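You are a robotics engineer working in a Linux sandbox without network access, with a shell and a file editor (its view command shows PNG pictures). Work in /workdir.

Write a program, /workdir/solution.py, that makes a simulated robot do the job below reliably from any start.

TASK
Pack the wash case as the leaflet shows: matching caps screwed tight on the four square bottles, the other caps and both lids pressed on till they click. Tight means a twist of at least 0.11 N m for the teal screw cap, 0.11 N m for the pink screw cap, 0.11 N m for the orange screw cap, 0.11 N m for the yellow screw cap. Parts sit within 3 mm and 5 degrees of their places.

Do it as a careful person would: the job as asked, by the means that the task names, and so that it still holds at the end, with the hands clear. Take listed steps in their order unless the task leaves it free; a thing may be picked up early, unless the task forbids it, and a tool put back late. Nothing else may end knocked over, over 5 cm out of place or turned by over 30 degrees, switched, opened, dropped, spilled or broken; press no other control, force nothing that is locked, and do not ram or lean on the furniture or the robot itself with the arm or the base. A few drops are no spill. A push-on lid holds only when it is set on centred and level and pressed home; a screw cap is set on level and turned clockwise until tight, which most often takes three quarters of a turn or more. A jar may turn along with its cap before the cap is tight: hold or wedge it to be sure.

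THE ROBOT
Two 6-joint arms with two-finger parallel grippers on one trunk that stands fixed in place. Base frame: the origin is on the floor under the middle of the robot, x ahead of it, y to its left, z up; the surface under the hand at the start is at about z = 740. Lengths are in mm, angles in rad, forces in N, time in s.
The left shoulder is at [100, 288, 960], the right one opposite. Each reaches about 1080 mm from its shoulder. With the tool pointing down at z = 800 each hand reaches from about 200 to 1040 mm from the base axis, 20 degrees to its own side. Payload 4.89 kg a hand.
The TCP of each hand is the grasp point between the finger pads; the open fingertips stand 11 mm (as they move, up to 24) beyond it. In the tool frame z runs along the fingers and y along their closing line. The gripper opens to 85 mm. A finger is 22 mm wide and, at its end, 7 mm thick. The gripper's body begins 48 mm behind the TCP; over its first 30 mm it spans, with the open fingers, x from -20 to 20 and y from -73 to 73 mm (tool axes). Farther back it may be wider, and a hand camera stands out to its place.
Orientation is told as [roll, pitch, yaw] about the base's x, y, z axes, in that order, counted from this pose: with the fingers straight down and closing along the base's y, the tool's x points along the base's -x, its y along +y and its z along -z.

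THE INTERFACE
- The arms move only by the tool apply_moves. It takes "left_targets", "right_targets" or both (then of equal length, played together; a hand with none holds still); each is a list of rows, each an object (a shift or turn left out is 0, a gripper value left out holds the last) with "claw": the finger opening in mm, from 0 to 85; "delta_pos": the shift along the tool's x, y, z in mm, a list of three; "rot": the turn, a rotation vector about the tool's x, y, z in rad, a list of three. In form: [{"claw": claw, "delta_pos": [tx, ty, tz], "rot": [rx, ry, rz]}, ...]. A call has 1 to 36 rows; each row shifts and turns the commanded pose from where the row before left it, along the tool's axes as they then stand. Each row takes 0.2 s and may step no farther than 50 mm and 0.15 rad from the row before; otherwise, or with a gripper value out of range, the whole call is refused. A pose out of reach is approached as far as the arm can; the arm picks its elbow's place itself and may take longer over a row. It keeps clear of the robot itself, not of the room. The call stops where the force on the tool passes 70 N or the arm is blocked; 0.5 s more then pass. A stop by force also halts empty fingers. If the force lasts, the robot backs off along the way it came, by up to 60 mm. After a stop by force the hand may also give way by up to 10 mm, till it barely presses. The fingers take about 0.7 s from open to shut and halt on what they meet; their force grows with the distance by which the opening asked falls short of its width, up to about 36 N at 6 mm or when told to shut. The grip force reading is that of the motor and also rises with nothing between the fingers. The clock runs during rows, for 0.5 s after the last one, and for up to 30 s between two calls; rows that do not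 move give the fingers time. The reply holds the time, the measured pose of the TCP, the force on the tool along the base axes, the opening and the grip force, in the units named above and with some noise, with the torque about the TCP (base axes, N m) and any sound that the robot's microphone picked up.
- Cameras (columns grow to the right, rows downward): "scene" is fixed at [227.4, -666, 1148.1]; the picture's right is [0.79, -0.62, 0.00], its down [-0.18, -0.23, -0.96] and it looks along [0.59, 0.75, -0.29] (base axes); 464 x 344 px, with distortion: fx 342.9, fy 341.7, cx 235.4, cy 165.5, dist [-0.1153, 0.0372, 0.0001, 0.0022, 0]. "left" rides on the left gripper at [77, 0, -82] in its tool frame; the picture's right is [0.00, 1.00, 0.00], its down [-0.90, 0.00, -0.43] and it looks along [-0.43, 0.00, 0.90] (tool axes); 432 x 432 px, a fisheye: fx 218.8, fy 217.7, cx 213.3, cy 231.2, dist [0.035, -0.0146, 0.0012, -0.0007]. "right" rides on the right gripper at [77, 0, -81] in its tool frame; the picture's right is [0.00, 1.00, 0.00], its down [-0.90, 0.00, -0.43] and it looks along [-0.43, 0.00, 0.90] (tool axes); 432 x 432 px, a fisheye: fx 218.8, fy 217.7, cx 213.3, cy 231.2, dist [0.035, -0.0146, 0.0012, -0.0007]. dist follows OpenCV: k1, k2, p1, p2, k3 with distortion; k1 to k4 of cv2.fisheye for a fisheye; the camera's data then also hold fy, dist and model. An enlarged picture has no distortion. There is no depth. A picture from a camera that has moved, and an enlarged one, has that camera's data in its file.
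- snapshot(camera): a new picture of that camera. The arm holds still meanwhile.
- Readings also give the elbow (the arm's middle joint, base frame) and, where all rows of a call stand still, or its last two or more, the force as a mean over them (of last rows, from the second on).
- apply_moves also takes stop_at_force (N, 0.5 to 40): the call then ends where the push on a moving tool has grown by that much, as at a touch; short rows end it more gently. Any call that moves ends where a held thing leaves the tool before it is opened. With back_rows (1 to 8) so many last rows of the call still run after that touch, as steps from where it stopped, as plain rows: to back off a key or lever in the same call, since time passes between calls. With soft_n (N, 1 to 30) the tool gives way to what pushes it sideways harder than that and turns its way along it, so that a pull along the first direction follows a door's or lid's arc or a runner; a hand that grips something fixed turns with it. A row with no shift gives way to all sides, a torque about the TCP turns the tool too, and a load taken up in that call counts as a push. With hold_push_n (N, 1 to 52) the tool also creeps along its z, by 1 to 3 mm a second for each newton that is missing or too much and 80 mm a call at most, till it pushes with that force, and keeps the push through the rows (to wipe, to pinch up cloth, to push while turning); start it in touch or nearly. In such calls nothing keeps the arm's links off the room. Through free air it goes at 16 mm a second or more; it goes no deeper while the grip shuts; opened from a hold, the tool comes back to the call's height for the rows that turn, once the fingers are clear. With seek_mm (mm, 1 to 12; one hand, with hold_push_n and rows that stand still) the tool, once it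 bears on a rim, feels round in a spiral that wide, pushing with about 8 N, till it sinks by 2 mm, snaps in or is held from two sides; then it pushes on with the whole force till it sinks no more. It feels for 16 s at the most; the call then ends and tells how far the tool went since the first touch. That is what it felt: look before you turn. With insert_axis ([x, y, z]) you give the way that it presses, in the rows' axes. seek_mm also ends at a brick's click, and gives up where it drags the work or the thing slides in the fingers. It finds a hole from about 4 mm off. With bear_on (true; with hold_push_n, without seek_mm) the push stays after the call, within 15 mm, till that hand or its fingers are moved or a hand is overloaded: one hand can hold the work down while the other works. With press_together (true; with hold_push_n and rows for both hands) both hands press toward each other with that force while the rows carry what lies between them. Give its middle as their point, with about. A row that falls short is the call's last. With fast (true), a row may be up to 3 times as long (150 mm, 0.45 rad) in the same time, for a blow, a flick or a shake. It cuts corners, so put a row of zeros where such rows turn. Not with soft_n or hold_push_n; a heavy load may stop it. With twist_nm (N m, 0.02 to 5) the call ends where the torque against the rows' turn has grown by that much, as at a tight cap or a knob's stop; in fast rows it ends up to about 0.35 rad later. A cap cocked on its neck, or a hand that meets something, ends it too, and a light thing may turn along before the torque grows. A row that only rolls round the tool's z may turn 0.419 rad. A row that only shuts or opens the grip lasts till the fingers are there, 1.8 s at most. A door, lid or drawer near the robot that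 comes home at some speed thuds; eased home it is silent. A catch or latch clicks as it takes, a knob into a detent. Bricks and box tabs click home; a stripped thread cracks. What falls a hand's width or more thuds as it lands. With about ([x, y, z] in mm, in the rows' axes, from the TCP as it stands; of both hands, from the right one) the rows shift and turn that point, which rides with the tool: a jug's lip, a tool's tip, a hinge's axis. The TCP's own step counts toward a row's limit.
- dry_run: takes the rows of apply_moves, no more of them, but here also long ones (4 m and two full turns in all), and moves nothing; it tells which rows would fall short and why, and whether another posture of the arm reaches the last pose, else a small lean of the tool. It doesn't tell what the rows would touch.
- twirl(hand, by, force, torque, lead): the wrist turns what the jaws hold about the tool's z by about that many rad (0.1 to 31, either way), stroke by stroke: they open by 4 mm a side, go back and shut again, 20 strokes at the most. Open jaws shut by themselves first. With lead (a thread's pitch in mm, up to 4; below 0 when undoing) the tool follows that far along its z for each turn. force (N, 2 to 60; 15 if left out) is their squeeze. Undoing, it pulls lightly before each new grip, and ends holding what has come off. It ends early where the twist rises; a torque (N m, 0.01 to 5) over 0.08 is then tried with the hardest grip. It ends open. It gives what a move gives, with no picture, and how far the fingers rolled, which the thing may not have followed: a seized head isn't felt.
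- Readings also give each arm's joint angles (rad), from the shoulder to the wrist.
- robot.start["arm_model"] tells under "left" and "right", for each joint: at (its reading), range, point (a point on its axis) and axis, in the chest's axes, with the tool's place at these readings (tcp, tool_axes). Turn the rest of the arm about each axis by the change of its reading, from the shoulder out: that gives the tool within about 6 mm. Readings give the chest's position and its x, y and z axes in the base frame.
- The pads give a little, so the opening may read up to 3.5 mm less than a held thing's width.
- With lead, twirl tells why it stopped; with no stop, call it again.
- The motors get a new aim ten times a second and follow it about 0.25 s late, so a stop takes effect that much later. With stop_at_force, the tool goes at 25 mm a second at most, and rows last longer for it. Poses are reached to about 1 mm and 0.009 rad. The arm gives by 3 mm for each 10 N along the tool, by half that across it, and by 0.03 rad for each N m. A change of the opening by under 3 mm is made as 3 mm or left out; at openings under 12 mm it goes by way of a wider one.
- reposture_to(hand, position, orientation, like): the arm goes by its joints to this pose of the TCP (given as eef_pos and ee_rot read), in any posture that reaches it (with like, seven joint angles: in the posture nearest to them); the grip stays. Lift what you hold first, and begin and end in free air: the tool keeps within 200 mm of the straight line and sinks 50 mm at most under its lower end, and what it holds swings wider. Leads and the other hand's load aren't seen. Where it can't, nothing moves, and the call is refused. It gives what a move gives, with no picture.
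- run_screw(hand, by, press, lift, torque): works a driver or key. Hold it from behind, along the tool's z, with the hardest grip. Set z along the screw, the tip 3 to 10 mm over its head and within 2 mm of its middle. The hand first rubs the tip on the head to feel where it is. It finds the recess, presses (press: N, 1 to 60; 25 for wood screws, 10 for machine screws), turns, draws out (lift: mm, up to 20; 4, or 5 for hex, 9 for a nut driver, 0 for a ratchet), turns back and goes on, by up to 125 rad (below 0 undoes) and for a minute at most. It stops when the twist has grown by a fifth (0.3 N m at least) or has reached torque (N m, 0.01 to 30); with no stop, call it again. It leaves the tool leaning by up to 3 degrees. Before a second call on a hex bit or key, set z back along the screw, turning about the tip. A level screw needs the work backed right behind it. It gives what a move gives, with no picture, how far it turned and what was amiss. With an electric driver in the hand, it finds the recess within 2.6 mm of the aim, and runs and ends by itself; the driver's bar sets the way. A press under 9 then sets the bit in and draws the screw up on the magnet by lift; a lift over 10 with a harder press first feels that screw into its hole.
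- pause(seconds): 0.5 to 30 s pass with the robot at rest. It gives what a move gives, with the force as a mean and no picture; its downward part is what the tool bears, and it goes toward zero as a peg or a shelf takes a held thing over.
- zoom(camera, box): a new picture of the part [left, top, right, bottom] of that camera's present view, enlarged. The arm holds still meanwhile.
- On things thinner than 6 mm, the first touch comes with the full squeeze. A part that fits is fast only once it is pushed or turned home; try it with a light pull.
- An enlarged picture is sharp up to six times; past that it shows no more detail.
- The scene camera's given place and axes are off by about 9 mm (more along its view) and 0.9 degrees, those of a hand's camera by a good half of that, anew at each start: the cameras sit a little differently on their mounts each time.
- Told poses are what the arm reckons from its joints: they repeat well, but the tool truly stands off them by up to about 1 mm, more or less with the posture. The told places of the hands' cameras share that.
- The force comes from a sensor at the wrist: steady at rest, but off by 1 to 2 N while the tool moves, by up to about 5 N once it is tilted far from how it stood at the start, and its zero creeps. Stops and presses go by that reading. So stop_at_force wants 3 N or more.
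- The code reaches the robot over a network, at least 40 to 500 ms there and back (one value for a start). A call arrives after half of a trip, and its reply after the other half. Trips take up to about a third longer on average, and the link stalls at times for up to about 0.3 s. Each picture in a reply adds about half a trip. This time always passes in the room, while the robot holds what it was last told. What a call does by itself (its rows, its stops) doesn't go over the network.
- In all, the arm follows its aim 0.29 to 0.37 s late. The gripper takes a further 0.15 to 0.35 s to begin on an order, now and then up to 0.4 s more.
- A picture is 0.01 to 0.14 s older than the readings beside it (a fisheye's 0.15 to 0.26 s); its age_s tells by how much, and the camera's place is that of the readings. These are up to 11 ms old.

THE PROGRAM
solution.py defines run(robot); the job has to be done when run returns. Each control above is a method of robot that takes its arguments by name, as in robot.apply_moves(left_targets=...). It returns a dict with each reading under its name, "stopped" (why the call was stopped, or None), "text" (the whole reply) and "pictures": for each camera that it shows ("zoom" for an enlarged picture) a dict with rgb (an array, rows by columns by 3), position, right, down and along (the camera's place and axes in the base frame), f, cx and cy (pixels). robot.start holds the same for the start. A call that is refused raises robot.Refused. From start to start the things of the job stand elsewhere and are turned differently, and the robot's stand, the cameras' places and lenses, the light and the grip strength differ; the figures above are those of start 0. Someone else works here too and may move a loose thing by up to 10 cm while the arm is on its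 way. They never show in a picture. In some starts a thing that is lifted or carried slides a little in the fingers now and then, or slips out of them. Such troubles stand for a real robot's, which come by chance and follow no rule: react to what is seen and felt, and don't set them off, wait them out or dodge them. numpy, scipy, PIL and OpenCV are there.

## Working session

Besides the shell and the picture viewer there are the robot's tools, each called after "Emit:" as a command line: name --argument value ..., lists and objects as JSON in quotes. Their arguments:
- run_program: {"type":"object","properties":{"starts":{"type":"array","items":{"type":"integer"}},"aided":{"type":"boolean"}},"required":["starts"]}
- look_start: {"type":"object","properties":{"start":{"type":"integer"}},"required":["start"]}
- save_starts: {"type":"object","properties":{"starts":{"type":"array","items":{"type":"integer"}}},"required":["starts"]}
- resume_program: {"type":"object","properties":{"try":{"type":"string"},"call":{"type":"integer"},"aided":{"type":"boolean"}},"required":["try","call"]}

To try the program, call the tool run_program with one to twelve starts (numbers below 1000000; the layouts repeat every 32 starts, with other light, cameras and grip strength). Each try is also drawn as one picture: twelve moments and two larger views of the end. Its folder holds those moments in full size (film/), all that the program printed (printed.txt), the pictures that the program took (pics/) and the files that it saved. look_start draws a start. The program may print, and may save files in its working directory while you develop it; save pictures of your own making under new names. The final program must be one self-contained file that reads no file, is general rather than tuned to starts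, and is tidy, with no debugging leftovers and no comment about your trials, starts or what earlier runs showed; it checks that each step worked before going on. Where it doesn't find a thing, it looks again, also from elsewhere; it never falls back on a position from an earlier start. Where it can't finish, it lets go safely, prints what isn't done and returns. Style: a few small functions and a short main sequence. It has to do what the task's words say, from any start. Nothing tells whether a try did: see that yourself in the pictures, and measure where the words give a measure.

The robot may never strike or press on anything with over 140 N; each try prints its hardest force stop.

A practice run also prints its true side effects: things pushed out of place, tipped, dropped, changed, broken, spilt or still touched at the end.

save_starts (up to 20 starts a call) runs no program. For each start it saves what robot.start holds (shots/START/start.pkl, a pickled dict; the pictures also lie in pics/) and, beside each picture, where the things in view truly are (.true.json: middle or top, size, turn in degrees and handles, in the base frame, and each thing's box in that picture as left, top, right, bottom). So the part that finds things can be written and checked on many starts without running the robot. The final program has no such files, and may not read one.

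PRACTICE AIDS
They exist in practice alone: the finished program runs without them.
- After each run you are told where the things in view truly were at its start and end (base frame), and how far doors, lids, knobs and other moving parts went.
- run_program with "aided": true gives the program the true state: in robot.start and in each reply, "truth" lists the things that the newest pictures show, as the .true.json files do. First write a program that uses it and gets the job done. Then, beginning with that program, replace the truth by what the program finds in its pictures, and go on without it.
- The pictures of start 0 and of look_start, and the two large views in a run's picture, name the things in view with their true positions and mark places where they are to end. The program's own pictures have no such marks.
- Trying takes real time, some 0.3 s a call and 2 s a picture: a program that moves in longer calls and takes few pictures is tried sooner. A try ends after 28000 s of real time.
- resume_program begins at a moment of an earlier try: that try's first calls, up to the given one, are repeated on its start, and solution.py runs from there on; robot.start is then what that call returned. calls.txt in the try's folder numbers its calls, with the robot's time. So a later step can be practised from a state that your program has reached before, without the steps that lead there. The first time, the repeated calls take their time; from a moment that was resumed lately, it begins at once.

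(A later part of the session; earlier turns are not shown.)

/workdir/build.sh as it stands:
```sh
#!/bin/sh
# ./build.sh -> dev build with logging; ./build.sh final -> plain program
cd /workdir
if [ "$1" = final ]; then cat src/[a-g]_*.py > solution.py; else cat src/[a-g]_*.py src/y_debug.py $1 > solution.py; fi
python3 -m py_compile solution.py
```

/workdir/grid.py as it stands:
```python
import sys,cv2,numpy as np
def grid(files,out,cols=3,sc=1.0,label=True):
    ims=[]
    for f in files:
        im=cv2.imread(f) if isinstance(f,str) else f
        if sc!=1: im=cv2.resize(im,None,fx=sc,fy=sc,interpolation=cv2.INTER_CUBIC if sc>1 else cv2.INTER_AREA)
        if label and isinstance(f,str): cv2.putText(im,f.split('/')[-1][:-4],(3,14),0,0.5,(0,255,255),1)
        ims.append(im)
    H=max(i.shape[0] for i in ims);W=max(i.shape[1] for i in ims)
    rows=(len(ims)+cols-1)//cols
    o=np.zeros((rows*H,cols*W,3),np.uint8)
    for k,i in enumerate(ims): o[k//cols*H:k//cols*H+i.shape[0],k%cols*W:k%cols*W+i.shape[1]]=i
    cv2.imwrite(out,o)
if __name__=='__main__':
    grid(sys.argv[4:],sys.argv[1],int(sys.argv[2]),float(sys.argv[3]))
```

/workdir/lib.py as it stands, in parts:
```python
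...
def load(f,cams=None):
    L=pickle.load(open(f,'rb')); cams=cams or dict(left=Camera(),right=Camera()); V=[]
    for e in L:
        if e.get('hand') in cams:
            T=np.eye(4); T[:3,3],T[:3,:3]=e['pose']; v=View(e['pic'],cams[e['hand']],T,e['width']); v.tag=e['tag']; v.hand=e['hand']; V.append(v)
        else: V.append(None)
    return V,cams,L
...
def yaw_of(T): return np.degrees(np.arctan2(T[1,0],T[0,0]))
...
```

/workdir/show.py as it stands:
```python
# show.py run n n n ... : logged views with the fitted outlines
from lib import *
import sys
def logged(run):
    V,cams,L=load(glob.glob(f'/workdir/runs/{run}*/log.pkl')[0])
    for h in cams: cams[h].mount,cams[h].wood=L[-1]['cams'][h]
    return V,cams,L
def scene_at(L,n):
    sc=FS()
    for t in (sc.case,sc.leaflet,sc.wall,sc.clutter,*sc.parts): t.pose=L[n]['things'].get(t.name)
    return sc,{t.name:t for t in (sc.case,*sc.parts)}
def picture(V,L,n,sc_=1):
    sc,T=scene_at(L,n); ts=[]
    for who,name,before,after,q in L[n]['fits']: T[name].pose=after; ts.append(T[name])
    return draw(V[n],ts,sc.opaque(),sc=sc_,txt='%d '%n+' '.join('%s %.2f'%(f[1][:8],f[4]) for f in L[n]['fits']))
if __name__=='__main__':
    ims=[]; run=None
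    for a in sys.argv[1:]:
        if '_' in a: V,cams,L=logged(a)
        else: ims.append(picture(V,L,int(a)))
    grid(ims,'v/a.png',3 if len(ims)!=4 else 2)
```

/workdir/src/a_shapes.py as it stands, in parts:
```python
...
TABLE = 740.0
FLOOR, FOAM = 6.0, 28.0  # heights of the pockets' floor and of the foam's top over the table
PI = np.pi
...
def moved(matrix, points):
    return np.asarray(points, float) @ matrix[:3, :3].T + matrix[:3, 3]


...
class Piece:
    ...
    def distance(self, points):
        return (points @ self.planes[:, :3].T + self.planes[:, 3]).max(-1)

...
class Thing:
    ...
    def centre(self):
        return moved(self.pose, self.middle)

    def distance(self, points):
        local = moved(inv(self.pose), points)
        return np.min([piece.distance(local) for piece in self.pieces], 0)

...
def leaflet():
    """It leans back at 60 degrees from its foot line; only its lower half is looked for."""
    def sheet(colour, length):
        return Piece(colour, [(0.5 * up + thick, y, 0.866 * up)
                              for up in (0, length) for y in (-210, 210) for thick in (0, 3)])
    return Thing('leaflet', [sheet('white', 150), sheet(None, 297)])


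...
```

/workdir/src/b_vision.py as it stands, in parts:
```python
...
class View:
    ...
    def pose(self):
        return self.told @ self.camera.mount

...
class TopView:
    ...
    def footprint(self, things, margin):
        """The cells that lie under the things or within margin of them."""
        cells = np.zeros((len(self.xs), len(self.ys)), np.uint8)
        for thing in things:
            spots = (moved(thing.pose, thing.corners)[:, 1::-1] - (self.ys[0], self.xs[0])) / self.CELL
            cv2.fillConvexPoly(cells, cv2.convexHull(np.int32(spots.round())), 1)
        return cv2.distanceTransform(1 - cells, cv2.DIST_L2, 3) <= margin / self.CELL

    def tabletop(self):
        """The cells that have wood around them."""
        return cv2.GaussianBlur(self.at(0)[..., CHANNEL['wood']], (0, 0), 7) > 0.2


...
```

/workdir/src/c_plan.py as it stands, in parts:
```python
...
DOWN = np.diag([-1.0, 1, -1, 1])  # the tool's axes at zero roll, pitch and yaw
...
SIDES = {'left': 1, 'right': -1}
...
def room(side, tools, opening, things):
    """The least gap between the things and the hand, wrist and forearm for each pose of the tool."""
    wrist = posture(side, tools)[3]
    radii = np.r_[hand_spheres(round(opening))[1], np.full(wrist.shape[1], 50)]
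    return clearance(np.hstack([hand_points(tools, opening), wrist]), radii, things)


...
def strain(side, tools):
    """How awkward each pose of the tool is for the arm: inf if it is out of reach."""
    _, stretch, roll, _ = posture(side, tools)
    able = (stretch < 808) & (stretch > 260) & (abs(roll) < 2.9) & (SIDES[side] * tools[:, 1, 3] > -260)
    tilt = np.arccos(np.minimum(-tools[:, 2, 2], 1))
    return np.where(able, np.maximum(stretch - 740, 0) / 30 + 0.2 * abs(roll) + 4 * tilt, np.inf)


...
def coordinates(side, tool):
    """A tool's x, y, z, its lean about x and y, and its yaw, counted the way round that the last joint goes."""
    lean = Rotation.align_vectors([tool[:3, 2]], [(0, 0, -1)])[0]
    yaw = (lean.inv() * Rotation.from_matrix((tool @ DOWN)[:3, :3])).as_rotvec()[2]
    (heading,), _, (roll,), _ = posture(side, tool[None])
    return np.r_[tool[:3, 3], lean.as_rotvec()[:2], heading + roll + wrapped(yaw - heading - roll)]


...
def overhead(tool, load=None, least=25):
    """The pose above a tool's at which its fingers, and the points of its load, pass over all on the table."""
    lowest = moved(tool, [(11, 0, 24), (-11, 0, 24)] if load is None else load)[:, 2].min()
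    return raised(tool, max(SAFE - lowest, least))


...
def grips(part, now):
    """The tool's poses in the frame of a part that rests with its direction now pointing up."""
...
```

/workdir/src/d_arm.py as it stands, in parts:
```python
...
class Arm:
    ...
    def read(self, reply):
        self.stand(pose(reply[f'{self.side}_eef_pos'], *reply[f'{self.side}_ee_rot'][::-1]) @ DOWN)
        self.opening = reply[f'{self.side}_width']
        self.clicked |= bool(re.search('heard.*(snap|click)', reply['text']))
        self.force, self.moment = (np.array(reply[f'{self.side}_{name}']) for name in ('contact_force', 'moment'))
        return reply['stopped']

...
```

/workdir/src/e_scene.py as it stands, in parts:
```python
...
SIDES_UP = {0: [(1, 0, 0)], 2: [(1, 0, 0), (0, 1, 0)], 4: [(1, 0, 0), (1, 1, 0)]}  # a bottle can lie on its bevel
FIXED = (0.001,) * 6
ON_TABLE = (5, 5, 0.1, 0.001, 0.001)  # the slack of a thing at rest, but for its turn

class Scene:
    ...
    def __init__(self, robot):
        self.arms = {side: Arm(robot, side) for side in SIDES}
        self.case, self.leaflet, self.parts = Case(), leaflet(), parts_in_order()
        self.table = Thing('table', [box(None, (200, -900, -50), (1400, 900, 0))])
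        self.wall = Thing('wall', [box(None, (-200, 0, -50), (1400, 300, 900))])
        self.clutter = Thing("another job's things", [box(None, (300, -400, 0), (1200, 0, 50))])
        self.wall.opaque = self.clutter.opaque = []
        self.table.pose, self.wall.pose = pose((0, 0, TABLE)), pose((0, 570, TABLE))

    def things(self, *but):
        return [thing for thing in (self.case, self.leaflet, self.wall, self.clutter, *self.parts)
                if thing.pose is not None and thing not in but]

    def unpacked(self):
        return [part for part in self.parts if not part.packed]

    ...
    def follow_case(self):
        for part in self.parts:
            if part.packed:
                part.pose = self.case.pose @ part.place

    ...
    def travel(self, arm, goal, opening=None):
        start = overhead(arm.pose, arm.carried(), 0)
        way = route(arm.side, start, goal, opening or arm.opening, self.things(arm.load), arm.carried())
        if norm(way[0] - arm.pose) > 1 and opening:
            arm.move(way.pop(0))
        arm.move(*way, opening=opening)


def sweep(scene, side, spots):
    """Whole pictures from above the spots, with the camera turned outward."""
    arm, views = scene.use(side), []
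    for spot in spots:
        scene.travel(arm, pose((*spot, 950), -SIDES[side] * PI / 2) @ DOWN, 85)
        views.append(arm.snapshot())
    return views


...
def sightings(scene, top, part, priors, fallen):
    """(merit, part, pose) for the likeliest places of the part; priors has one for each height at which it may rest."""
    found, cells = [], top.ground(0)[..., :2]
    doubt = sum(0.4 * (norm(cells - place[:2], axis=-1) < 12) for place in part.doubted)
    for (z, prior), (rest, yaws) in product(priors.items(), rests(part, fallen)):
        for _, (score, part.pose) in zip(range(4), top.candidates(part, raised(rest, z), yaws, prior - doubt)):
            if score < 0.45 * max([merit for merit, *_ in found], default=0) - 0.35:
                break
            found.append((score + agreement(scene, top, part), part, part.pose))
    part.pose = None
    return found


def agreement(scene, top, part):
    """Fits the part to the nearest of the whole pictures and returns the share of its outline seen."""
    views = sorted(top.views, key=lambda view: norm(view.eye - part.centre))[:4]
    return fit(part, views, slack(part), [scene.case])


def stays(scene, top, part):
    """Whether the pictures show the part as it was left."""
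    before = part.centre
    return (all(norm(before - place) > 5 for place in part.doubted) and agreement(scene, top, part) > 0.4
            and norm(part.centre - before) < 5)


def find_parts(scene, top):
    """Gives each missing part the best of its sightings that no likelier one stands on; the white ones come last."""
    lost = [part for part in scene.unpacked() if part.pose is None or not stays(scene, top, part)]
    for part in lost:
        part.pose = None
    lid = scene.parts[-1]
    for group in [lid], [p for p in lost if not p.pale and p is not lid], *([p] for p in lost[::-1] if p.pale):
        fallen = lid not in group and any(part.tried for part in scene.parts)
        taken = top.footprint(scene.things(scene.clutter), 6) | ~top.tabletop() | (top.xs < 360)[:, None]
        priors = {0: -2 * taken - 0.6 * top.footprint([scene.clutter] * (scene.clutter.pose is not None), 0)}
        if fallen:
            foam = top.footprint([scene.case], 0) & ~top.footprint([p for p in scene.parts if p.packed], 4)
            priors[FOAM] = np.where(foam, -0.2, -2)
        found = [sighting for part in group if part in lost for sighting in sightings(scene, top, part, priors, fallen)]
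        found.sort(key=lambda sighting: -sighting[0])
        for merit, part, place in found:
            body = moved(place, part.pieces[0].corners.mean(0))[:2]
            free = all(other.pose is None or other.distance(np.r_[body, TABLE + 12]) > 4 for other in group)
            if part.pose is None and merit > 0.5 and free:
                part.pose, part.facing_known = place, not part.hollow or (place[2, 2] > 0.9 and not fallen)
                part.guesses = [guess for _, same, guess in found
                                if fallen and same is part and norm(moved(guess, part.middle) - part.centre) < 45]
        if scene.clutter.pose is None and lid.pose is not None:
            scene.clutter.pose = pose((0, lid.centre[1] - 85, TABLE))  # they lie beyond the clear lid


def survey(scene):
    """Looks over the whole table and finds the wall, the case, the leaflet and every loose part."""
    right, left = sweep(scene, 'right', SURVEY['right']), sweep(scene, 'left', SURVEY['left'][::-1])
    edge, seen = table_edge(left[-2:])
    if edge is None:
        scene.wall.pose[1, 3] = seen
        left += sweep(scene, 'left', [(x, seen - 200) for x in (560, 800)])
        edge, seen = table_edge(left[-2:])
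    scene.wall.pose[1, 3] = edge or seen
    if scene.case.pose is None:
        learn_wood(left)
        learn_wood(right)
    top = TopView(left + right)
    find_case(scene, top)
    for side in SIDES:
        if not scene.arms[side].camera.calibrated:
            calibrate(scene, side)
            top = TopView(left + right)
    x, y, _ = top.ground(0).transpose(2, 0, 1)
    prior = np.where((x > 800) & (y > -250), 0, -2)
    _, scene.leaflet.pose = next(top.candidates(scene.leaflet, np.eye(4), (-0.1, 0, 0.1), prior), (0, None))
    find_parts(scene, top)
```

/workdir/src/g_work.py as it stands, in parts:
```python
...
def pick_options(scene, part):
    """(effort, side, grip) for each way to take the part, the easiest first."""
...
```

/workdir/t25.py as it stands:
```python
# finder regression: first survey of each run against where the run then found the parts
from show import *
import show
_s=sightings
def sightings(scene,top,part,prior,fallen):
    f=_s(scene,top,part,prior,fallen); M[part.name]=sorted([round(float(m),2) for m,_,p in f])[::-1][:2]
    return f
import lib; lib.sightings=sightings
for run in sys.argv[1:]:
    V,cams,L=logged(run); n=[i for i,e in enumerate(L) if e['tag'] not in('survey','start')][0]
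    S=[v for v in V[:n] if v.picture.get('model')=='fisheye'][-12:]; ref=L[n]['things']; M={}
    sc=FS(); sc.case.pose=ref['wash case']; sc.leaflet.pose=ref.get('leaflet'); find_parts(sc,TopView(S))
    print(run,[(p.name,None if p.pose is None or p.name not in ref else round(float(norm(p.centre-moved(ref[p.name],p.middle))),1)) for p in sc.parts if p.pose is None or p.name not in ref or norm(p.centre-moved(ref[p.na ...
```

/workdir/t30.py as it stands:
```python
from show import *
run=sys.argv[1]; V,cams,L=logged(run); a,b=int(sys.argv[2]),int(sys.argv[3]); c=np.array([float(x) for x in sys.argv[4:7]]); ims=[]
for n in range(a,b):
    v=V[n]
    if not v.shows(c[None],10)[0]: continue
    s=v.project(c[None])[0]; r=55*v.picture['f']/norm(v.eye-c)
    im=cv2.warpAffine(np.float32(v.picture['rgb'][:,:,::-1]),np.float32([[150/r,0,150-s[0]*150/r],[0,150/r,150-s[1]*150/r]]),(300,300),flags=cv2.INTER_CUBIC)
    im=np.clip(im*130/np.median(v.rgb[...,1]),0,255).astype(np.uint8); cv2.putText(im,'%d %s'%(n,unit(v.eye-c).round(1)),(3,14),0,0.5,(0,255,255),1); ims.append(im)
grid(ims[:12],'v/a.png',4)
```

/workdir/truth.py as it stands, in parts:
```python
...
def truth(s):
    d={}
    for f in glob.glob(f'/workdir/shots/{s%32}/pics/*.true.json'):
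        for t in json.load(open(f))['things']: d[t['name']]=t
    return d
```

```bash
cd /workdir && time python3 t25.py 022_start114 022_start117 022_start118 022_start119 022_start122 022_start123 022_start124 022_start127 018_start103 018_start109 2>&1 | cut -c1-260
```

```text
022_start114 [] {'shampoo bottle': [1.07, 0.49], 'spray bottle': [1.39, 0.88], 'white pot lid': [2.31, 1.98], 'cream pot': [1.95]}
022_start117 [] {'shampoo bottle': [0.84, 0.6], 'shower gel bottle': [1.07, 0.56], 'lotion bottle': [1.03, 0.54], 'spray bottle': [1.16, 0.99], 'white pot lid': [2.28], 'cream pot': [1.36]}
022_start118 [] {'spray bottle': [1.27, 0.96], 'white pot lid': [2.29], 'cream pot': [1.67]}
022_start119 [] {'shampoo bottle': [1.01, 0.52], 'shower gel bottle': [1.05, 0.67], 'spray bottle': [1.2, 0.89], 'white pot lid': [2.12], 'cream pot': [1.49]}
022_start122 [] {'shampoo bottle': [0.88, 0.47], 'shower gel bottle': [0.88, 0.44], 'lotion bottle': [1.08, 0.63], 'spray bottle': [1.18, 0.93], 'white pot lid': [2.18], 'cream pot': [0.68]}
022_start123 [] {'shampoo bottle': [0.99, 0.54], 'conditioner bottle': [1.03, 0.64], 'shower gel bottle': [1.01, 0.5], 'lotion bottle': [1.09, 0.57], 'spray bottle': [1.15, 0.91], 'white pot lid': [2.26], 'cream pot': [1.38]}
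022_start124 [] {'shampoo bottle': [0.81, 0.52], 'spray bottle': [1.49, 0.86], 'white pot lid': [2.0, 0.95], 'cream pot': [1.51]}
022_start127 [] {'shampoo bottle': [0.85, 0.52], 'lotion bottle': [0.96, 0.58], 'spray bottle': [1.11, 0.62], 'white pot lid': [2.31], 'cream pot': [1.29]}
018_start103 [] {'shampoo bottle': [0.87, 0.53], 'conditioner bottle': [1.01, 0.54], 'shower gel bottle': [1.03, 0.6], 'spray bottle': [1.19, 0.89], 'white pot lid': [2.26], 'cream pot': [1.48]}
018_start109 [] {'conditioner bottle': [1.08, 0.56], 'lotion bottle': [1.08, 0.49], 'spray bottle': [1.39, 0.96], 'white pot lid': [2.3], 'cream pot': [1.47]}
real	1m17.065s
user	1m15.825s
sys	0m1.879s
```

```bash
cd /workdir && cat > t31.py <<'E'
from show import *
L=pickle.load(open('runs/022_start121/log.pkl','rb'))
n=next(n for n,e in enumerate(L) if 'bottle' in e['tag']); sc,T=scene_at(L,n)
for p in sc.parts[:10]: p.packed=True
sc.follow_case(); p=T['spray bottle']
print(p.centre, 'leaflet',sc.leaflet.pose[:3,3],yaw_of(sc.leaflet.pose),'wall',sc.wall.pose[1,3],[(q.name,q.centre.round()) for q in sc.unpacked() if norm(q.centre-p.centre)<200], 'case',sc.case.centre)
print([(round(c,1),s) for c,s,g in pick_options(sc,p)][:10])
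G=np.array(list(grips(p,p.pose[2,:3]))); tools=p.pose@G
st=strain('left',tools); ok=np.isfinite(st); print(len(G),ok.sum())
for t,s in zip(tools[ok],st[ok]):
    gaps={th.name:round(float(room('left',t[None],37,[th])[0])) for th in sc.things(p)}
    print(coordinates('left',t).round(2),round(s,1),{k:v for k,v in gaps.items() if v<20}, np.isfinite(strain('left',overhead(t)[None])))
E
python3 t31.py | head -70; grep found runs/022_start121/log.txt | cut -c1-900
```

```text
[ 890.784 -126.685  753.899] leaflet [ 988. -108.  740.] 0.0 wall 583.0 [('spray bottle', array([ 891., -127.,  754.])), ('white pot lid', array([900., -61., 747.])), ('purple spray cap', array([934.,  25., 753.])), ('clear lid', array([ 830., -290.,  798.]))] case [709.978  30.923 753.869]
[]
14 4
[ 873.49 -125.7   768.4    -0.03   -0.52   -3.2 ] 3.9 {'white pot lid': 16, 'clear lid': -29} [ True]
[ 870.57 -125.53  766.84   -0.04   -0.78   -3.2 ] 4.2 {'wash case': 13, 'shampoo bottle': 5, 'conditioner bottle': -30, 'shower gel bottle': -13, 'lotion bottle': -3, 'teal screw cap': 14, 'pink screw cap': -33, 'orange screw cap': -16, 'yellow screw cap': 16, 'toothbrush': -32, 'cream pot': -2, 'white pot lid': 16, 'clear lid': -29} [ True]
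[ 870.57 -125.53  766.84   -0.04   -0.78   -0.06] 3.7 {'wash case': -1, 'shampoo bottle': 5, 'conditioner bottle': -30, 'shower gel bottle': -13, 'lotion bottle': -3, 'teal screw cap': 14, 'pink screw cap': -33, 'orange screw cap': -16, 'yellow screw cap': 16, 'toothbrush': -32, 'cream pot': -2, 'white pot lid': 16, 'clear lid': -29} [ True]
[ 873.49 -125.7   768.4    -0.03   -0.52   -0.06] 3.5 {'white pot lid': 16, 'clear lid': -29} [ True]
 220    found [('shampoo bottle', [546, 121, 776]), ('conditioner bottle', [845, 199, 776]), ('shower gel bottle', [510, 227, 776]), ('lotion bottle', [594, 390, 776]), ('teal screw cap', [984, 222, 749]), ('pink screw cap', [700, 397, 749]), ('orange screw cap', [588, 3, 749]), ('yellow screw cap', [806, 288, 749]), ('toothbrush', [851, 368, 785]), ('cream pot', [1008, 341, 762]), ('spray bottle', [891, -127, 754]), ('soap case', [662, 207, 769]), ('lip balm', [666, 296, 771]), ('green tube cap', [926, 91, 751]), ('white pot lid', [900, -61, 747]), ('purple spray cap', [934, 25, 753]), ('clear lid', [830, -290, 798])] case [709.98  30.92 753.87]
 284    found [('shampoo bottle', [547, 120, 776]), ('conditioner bottle', [845, 199, 776]), ('shower gel bottle', [511, 227, 776]), ('lotion bottle', [594, 390, 776]), ('teal screw cap', [984, 221, 749]), ('pink screw cap', [700, 396, 749]), ('orange screw cap', [588, 3, 749]), ('yellow screw cap', [806, 288, 749]), ('toothbrush', [851, 367, 785]), ('cream pot', [1008, 340, 762]), ('spray bottle', [957, 22, 754]), ('soap case', [661, 207, 769]), ('lip balm', [666, 296, 771]), ('green tube cap', [926, 91, 751]), ('white pot lid', [900, -62, 747]), ('purple spray cap', [935, 25, 753]), ('clear lid', [830, -290, 798])] case [710.3   31.27 753.89]
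```

```bash
cd /workdir && python3 - <<'E'
from lib import *
tr=truth(25)
for n in ('spray bottle','purple spray cap','cream pot','white pot lid','wash case'): print(n,tr[n]['centre'])
E
head -c 2500 runs/022_start121/log.txt | cut -c1-200 | grep -v 'view q'; python3 t25.py 022_start121; ls shots | head -40 | tr '\n' ' '; cat truth.py
```

```text
spray bottle [932.0, 26.0, 777.0]
purple spray cap [895.0, -124.0, 753.0]
cream pot [1008.0, 340.0, 762.0]
white pot lid [899.0, -59.0, 747.0]
wash case [765.0, -10.0, 754.0]
   0 cwd /workdir/runs/022_start121
   0 FORCE_TIPS False
   0  - let_go
   0 == survey
  52    FIT find_case wash case #3 q=0.45 d [-2.21 -1.53 -0.08] deg [-0.    0.   -0.31] at [765.8 -17.5 753.9]
  91    FIT calibrate wash case #12 q=0.97 d [-0.39  7.23 -0.02] deg [-0.01  0.    0.46] at [765.4 -10.3 753.9]
  91    FIT calibrate wash case #15 q=0.50 d [-0.03  0.    0.  ] deg [ 0.   -0.    0.01] at [765.4 -10.3 753.9]
  91 !! TROUBLE survey the left camera could not be calibrated
  91  - let_go
  94 == survey
 146    FIT find_case wash case #19 q=0.48 d [-1.25  0.09 -0.06] deg [-0.01  0.   -0.95] at [710.7  24.1 753.9]
 175    FIT calibrate wash case #28 q=0.98 d [-0.48  7.8  -0.02] deg [-0.01  0.    0.45] at [710.3  31.9 753.9]
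 175    FIT calibrate wash case #31 q=0.97 d [ 0.08 -0.03  0.  ] deg [-0.02 -0.02 -0.07] at [710.3  31.9 753.9]
 206    FIT calibrate wash case #34 q=0.98 d [-0.46 -0.98 -0.01] deg [-0.01  0.01 -0.24] at [709.9  30.9 753.9]
 206    FIT calibrate wash case #37 q=0.97 d [0.09 0.04 0.01] deg [-0.01  0.02 -0.  ] at [710.   30.9 753.9]
 220    mounts [array([ -6.86,  -1.94, -11.21,  -2.32,  -1.89,   2.1 ]), array([  3.05,   2.67,   1.07, -10.59,  -9.54,  -4.66])]
 220    found [('shampoo bottle', [546, 121, 776]), ('conditioner bottle', [845, 199, 776]), ('shower gel bottle', [510, 227, 776]), ('lotion bottle', [594, 390, 776]), ('teal screw cap', [984, 222, 7
 220 == pack shampoo bottle
 220  - choose_grip shampoo bottle
 220    grip left [ 0.   0.  55.6] fingers [ 0.  0. -1.] yaw [-0.39  0.   -0.  ]
 234    FIT look_at shampoo bottle #38 q=0.66 d [0.18 0.06 0.02] deg [-0.01 -0.   -3.77] at [546.1 120.8 776.1]
 239    FIT look_at shampo
022_start121 [('spray bottle', None)] {'shampoo bottle': [1.03, 0.54], 'shower gel bottle': [1.07, 0.59], 'spray bottle': [1.38, 0.35], 'white pot lid': [2.32], 'cream pot': [1.4]}
0 1 10 11 12 13 14 15 16 17 18 19 2 20 21 22 23 24 25 26 27 28 29 3 30 31 4 5 6 7 8 9 import json,glob,numpy as np
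def truth(s):
    d={}
    for f in glob.glob(f'/workdir/shots/{s%32}/pics/*.true.json'):
        for t in json.load(open(f))['things']: d[t['name']]=t
    return d
```

```bash
cd /workdir && python3 - <<'E'
S='src/e_scene.py'
s=open(S).read()
s=s.replace('''    """(merit, part, pose) for the likeliest places of the part; priors has one for each height at which it may rest."""''',
'''    """(merit, centre, pose) for the likeliest places of the part, best first; priors has one for each height of rest."""''')
s=s.replace('''            found.append((score + agreement(scene, top, part), part, part.pose))
    part.pose = None
    return found
''','''            found.append((score + agreement(scene, top, part), part.centre, part.pose))
    part.pose = None
    return sorted(found, key=lambda sighting: -sighting[0])


def lead(found):
    """How much likelier the best of the sightings is than any elsewhere."""
    elsewhere = [merit for merit, centre, _ in found if norm(centre - found[0][1]) > 45]
    return found[0][0] - max(elsewhere + [FOUND]) if found else 0
''')
a=s.index('def find_parts('); b=s.index('def survey(')
s=s[:a]+'''def open_ground(scene, top, fallen):
    """For each height at which a part may rest, what each cell adds to the score of a sighting there."""
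    taken = top.footprint(scene.things(scene.clutter), 6) | ~top.tabletop() | (top.xs < 360)[:, None]
    priors = {0: -2 * taken - 0.6 * top.footprint([scene.clutter] * (scene.clutter.pose is not None), 0)}
    if fallen:
        foam = top.footprint([scene.case], 0) & ~top.footprint([part for part in scene.parts if part.packed], 4)
        priors[FOAM] = np.where(foam, -0.2, -2)
    return priors


def place_parts(scene, top, parts, fallen):
    """Gives each part, the surest first, the best of its sightings that no other one stands on."""
    priors = open_ground(scene, top, fallen)
    found = {part: sightings(scene, top, part, priors, fallen) for part in parts}
    for part in sorted(parts, key=lambda part: -lead(found[part])):
        for merit, centre, place in found[part]:
            body = np.r_[moved(place, part.pieces[0].corners.mean(0))[:2], TABLE + 12]
            if merit > FOUND and all(other.pose is None or other.distance(body) > 4 for other in parts):
                part.pose, part.facing_known = place, not part.hollow or (place[2, 2] > 0.9 and not fallen)
                part.guesses = [guess for _, middle, guess in found[part] if fallen and norm(middle - centre) < 45]
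                break


def find_parts(scene, top):
    """Finds the parts that are not where they were: the clear lid first, the white ones last."""
    lost = [part for part in scene.unpacked() if part.pose is None or not stays(scene, top, part)]
    lid, fallen = scene.parts[-1], any(part.tried for part in scene.parts)
    for part in lost:
        part.pose = None
    if lid in lost:
        place_parts(scene, top, [lost.pop()], False)
    if scene.clutter.pose is None and lid.pose is not None:
        scene.clutter.pose = pose((0, lid.centre[1] - 85, TABLE))  # they lie beyond the clear lid
    for group in [part for part in lost if not part.pale], *([part] for part in lost[::-1] if part.pale):
        place_parts(scene, top, group, fallen)


'''+s[b:]
s=s.replace("FIXED = (0.001,) * 6\n","FOUND = 0.5  # the merit that a sighting must have\nFIXED = (0.001,) * 6\n")
open(S,'w').write(s)
E
sed -i 's/for m,_,p in f/for m,*_ in f/' t25.py; python3 t25.py 022_start121 022_start122; grep found runs/022_start122/log.txt | grep -o "('cream pot[^)]*)"; python3 t30.py 022_start122 0 10 $(python3 -c "
from truth import truth; print(*truth(122)['cream pot']['centre'])")
```

```text
022_start121 [('spray bottle', 160.0), ('purple spray cap', 156.5)] {'shampoo bottle': [1.03, 0.54], 'shower gel bottle': [1.07, 0.59], 'spray bottle': [1.38, 0.35], 'white pot lid': [2.32], 'cream pot': [1.4]}
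022_start122 [] {'shampoo bottle': [0.88, 0.47], 'shower gel bottle': [0.88, 0.44], 'lotion bottle': [1.08, 0.63], 'spray bottle': [1.18, 0.93], 'white pot lid': [2.18], 'cream pot': [0.68]}
('cream pot', [450, 122, 762])
```

View /workdir/v/a.png

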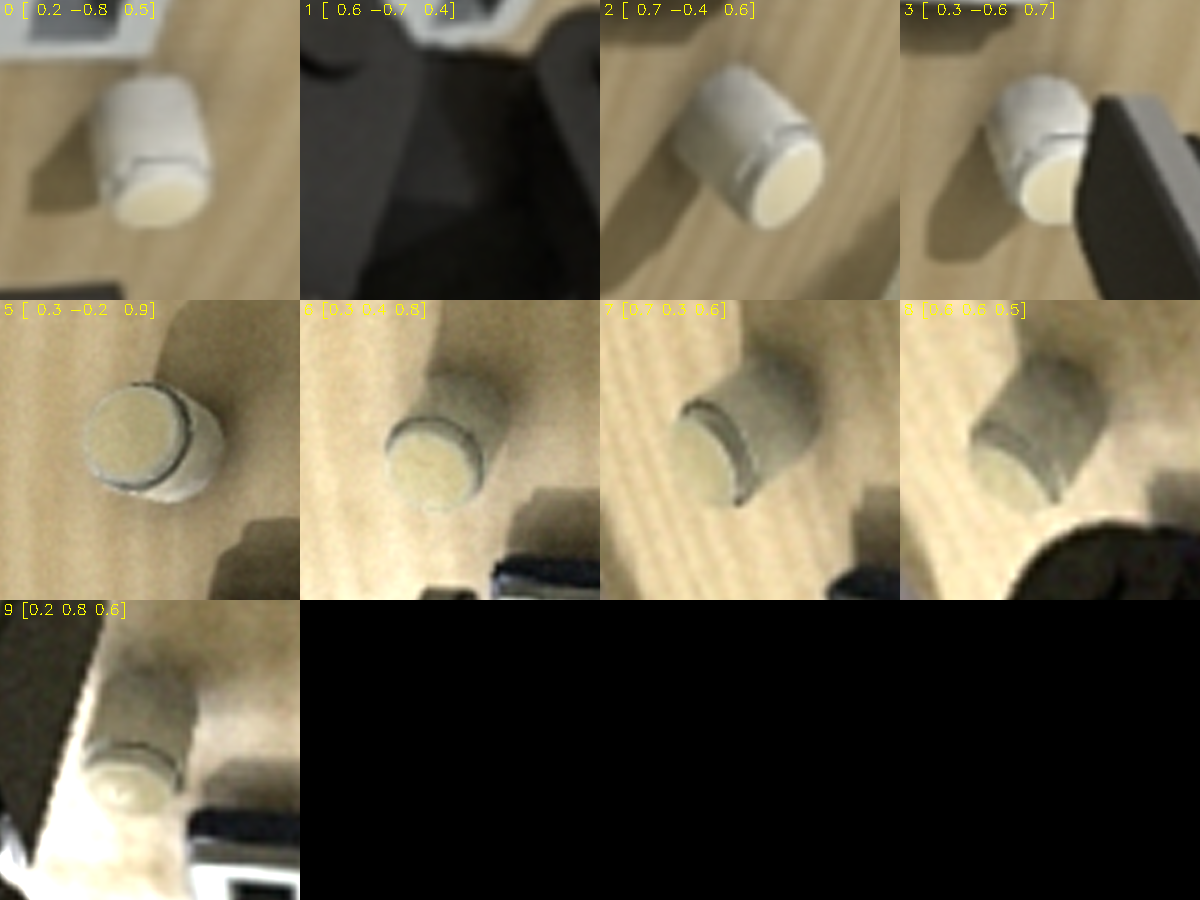

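```bash
cd /workdir && python3 - <<'E'
def sub(f,a,b,n=1):
    s=open(f).read(); assert s.count(a)>=1,(f,a); assert n!=1 or s.count(a)==1,(f,a,s.count(a)); open(f,'w').write(s.replace(a,b))
S='src/e_scene.py'
sub(S,'''    for spot in spots:
        scene.travel(arm, pose((*spot, 950), -SIDES[side] * PI / 2) @ DOWN, 85)''','''    for x, y in spots:
        scene.travel(arm, pose((x - scene.setback, y, 950), -SIDES[side] * PI / 2) @ DOWN, 85)''')
sub(S,'''        self.table.pose, self.wall.pose = pose((0, 0, TABLE)), pose((0, 570, TABLE))
''','''        self.table.pose, self.wall.pose = pose((0, 0, TABLE)), pose((0, 570, TABLE))
        self.setback = 0  # how much nearer to the robot the table is surveyed
''')
sub(S,'''    """Looks over the whole table and finds the wall, the case, the leaflet and every loose part."""
''','''    """Looks over the whole table and finds the wall, the case, the leaflet and every loose part.

    While a part is missing, the next survey is taken from other places.
    """
''')
sub(S,'''    find_parts(scene, top)
''','''    find_parts(scene, top)
    scene.setback = (scene.setback + 60) % 180 if any(part.pose is None for part in scene.parts) else 0
''')
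E
./build.sh e10.py
```

```text
(no output)
```

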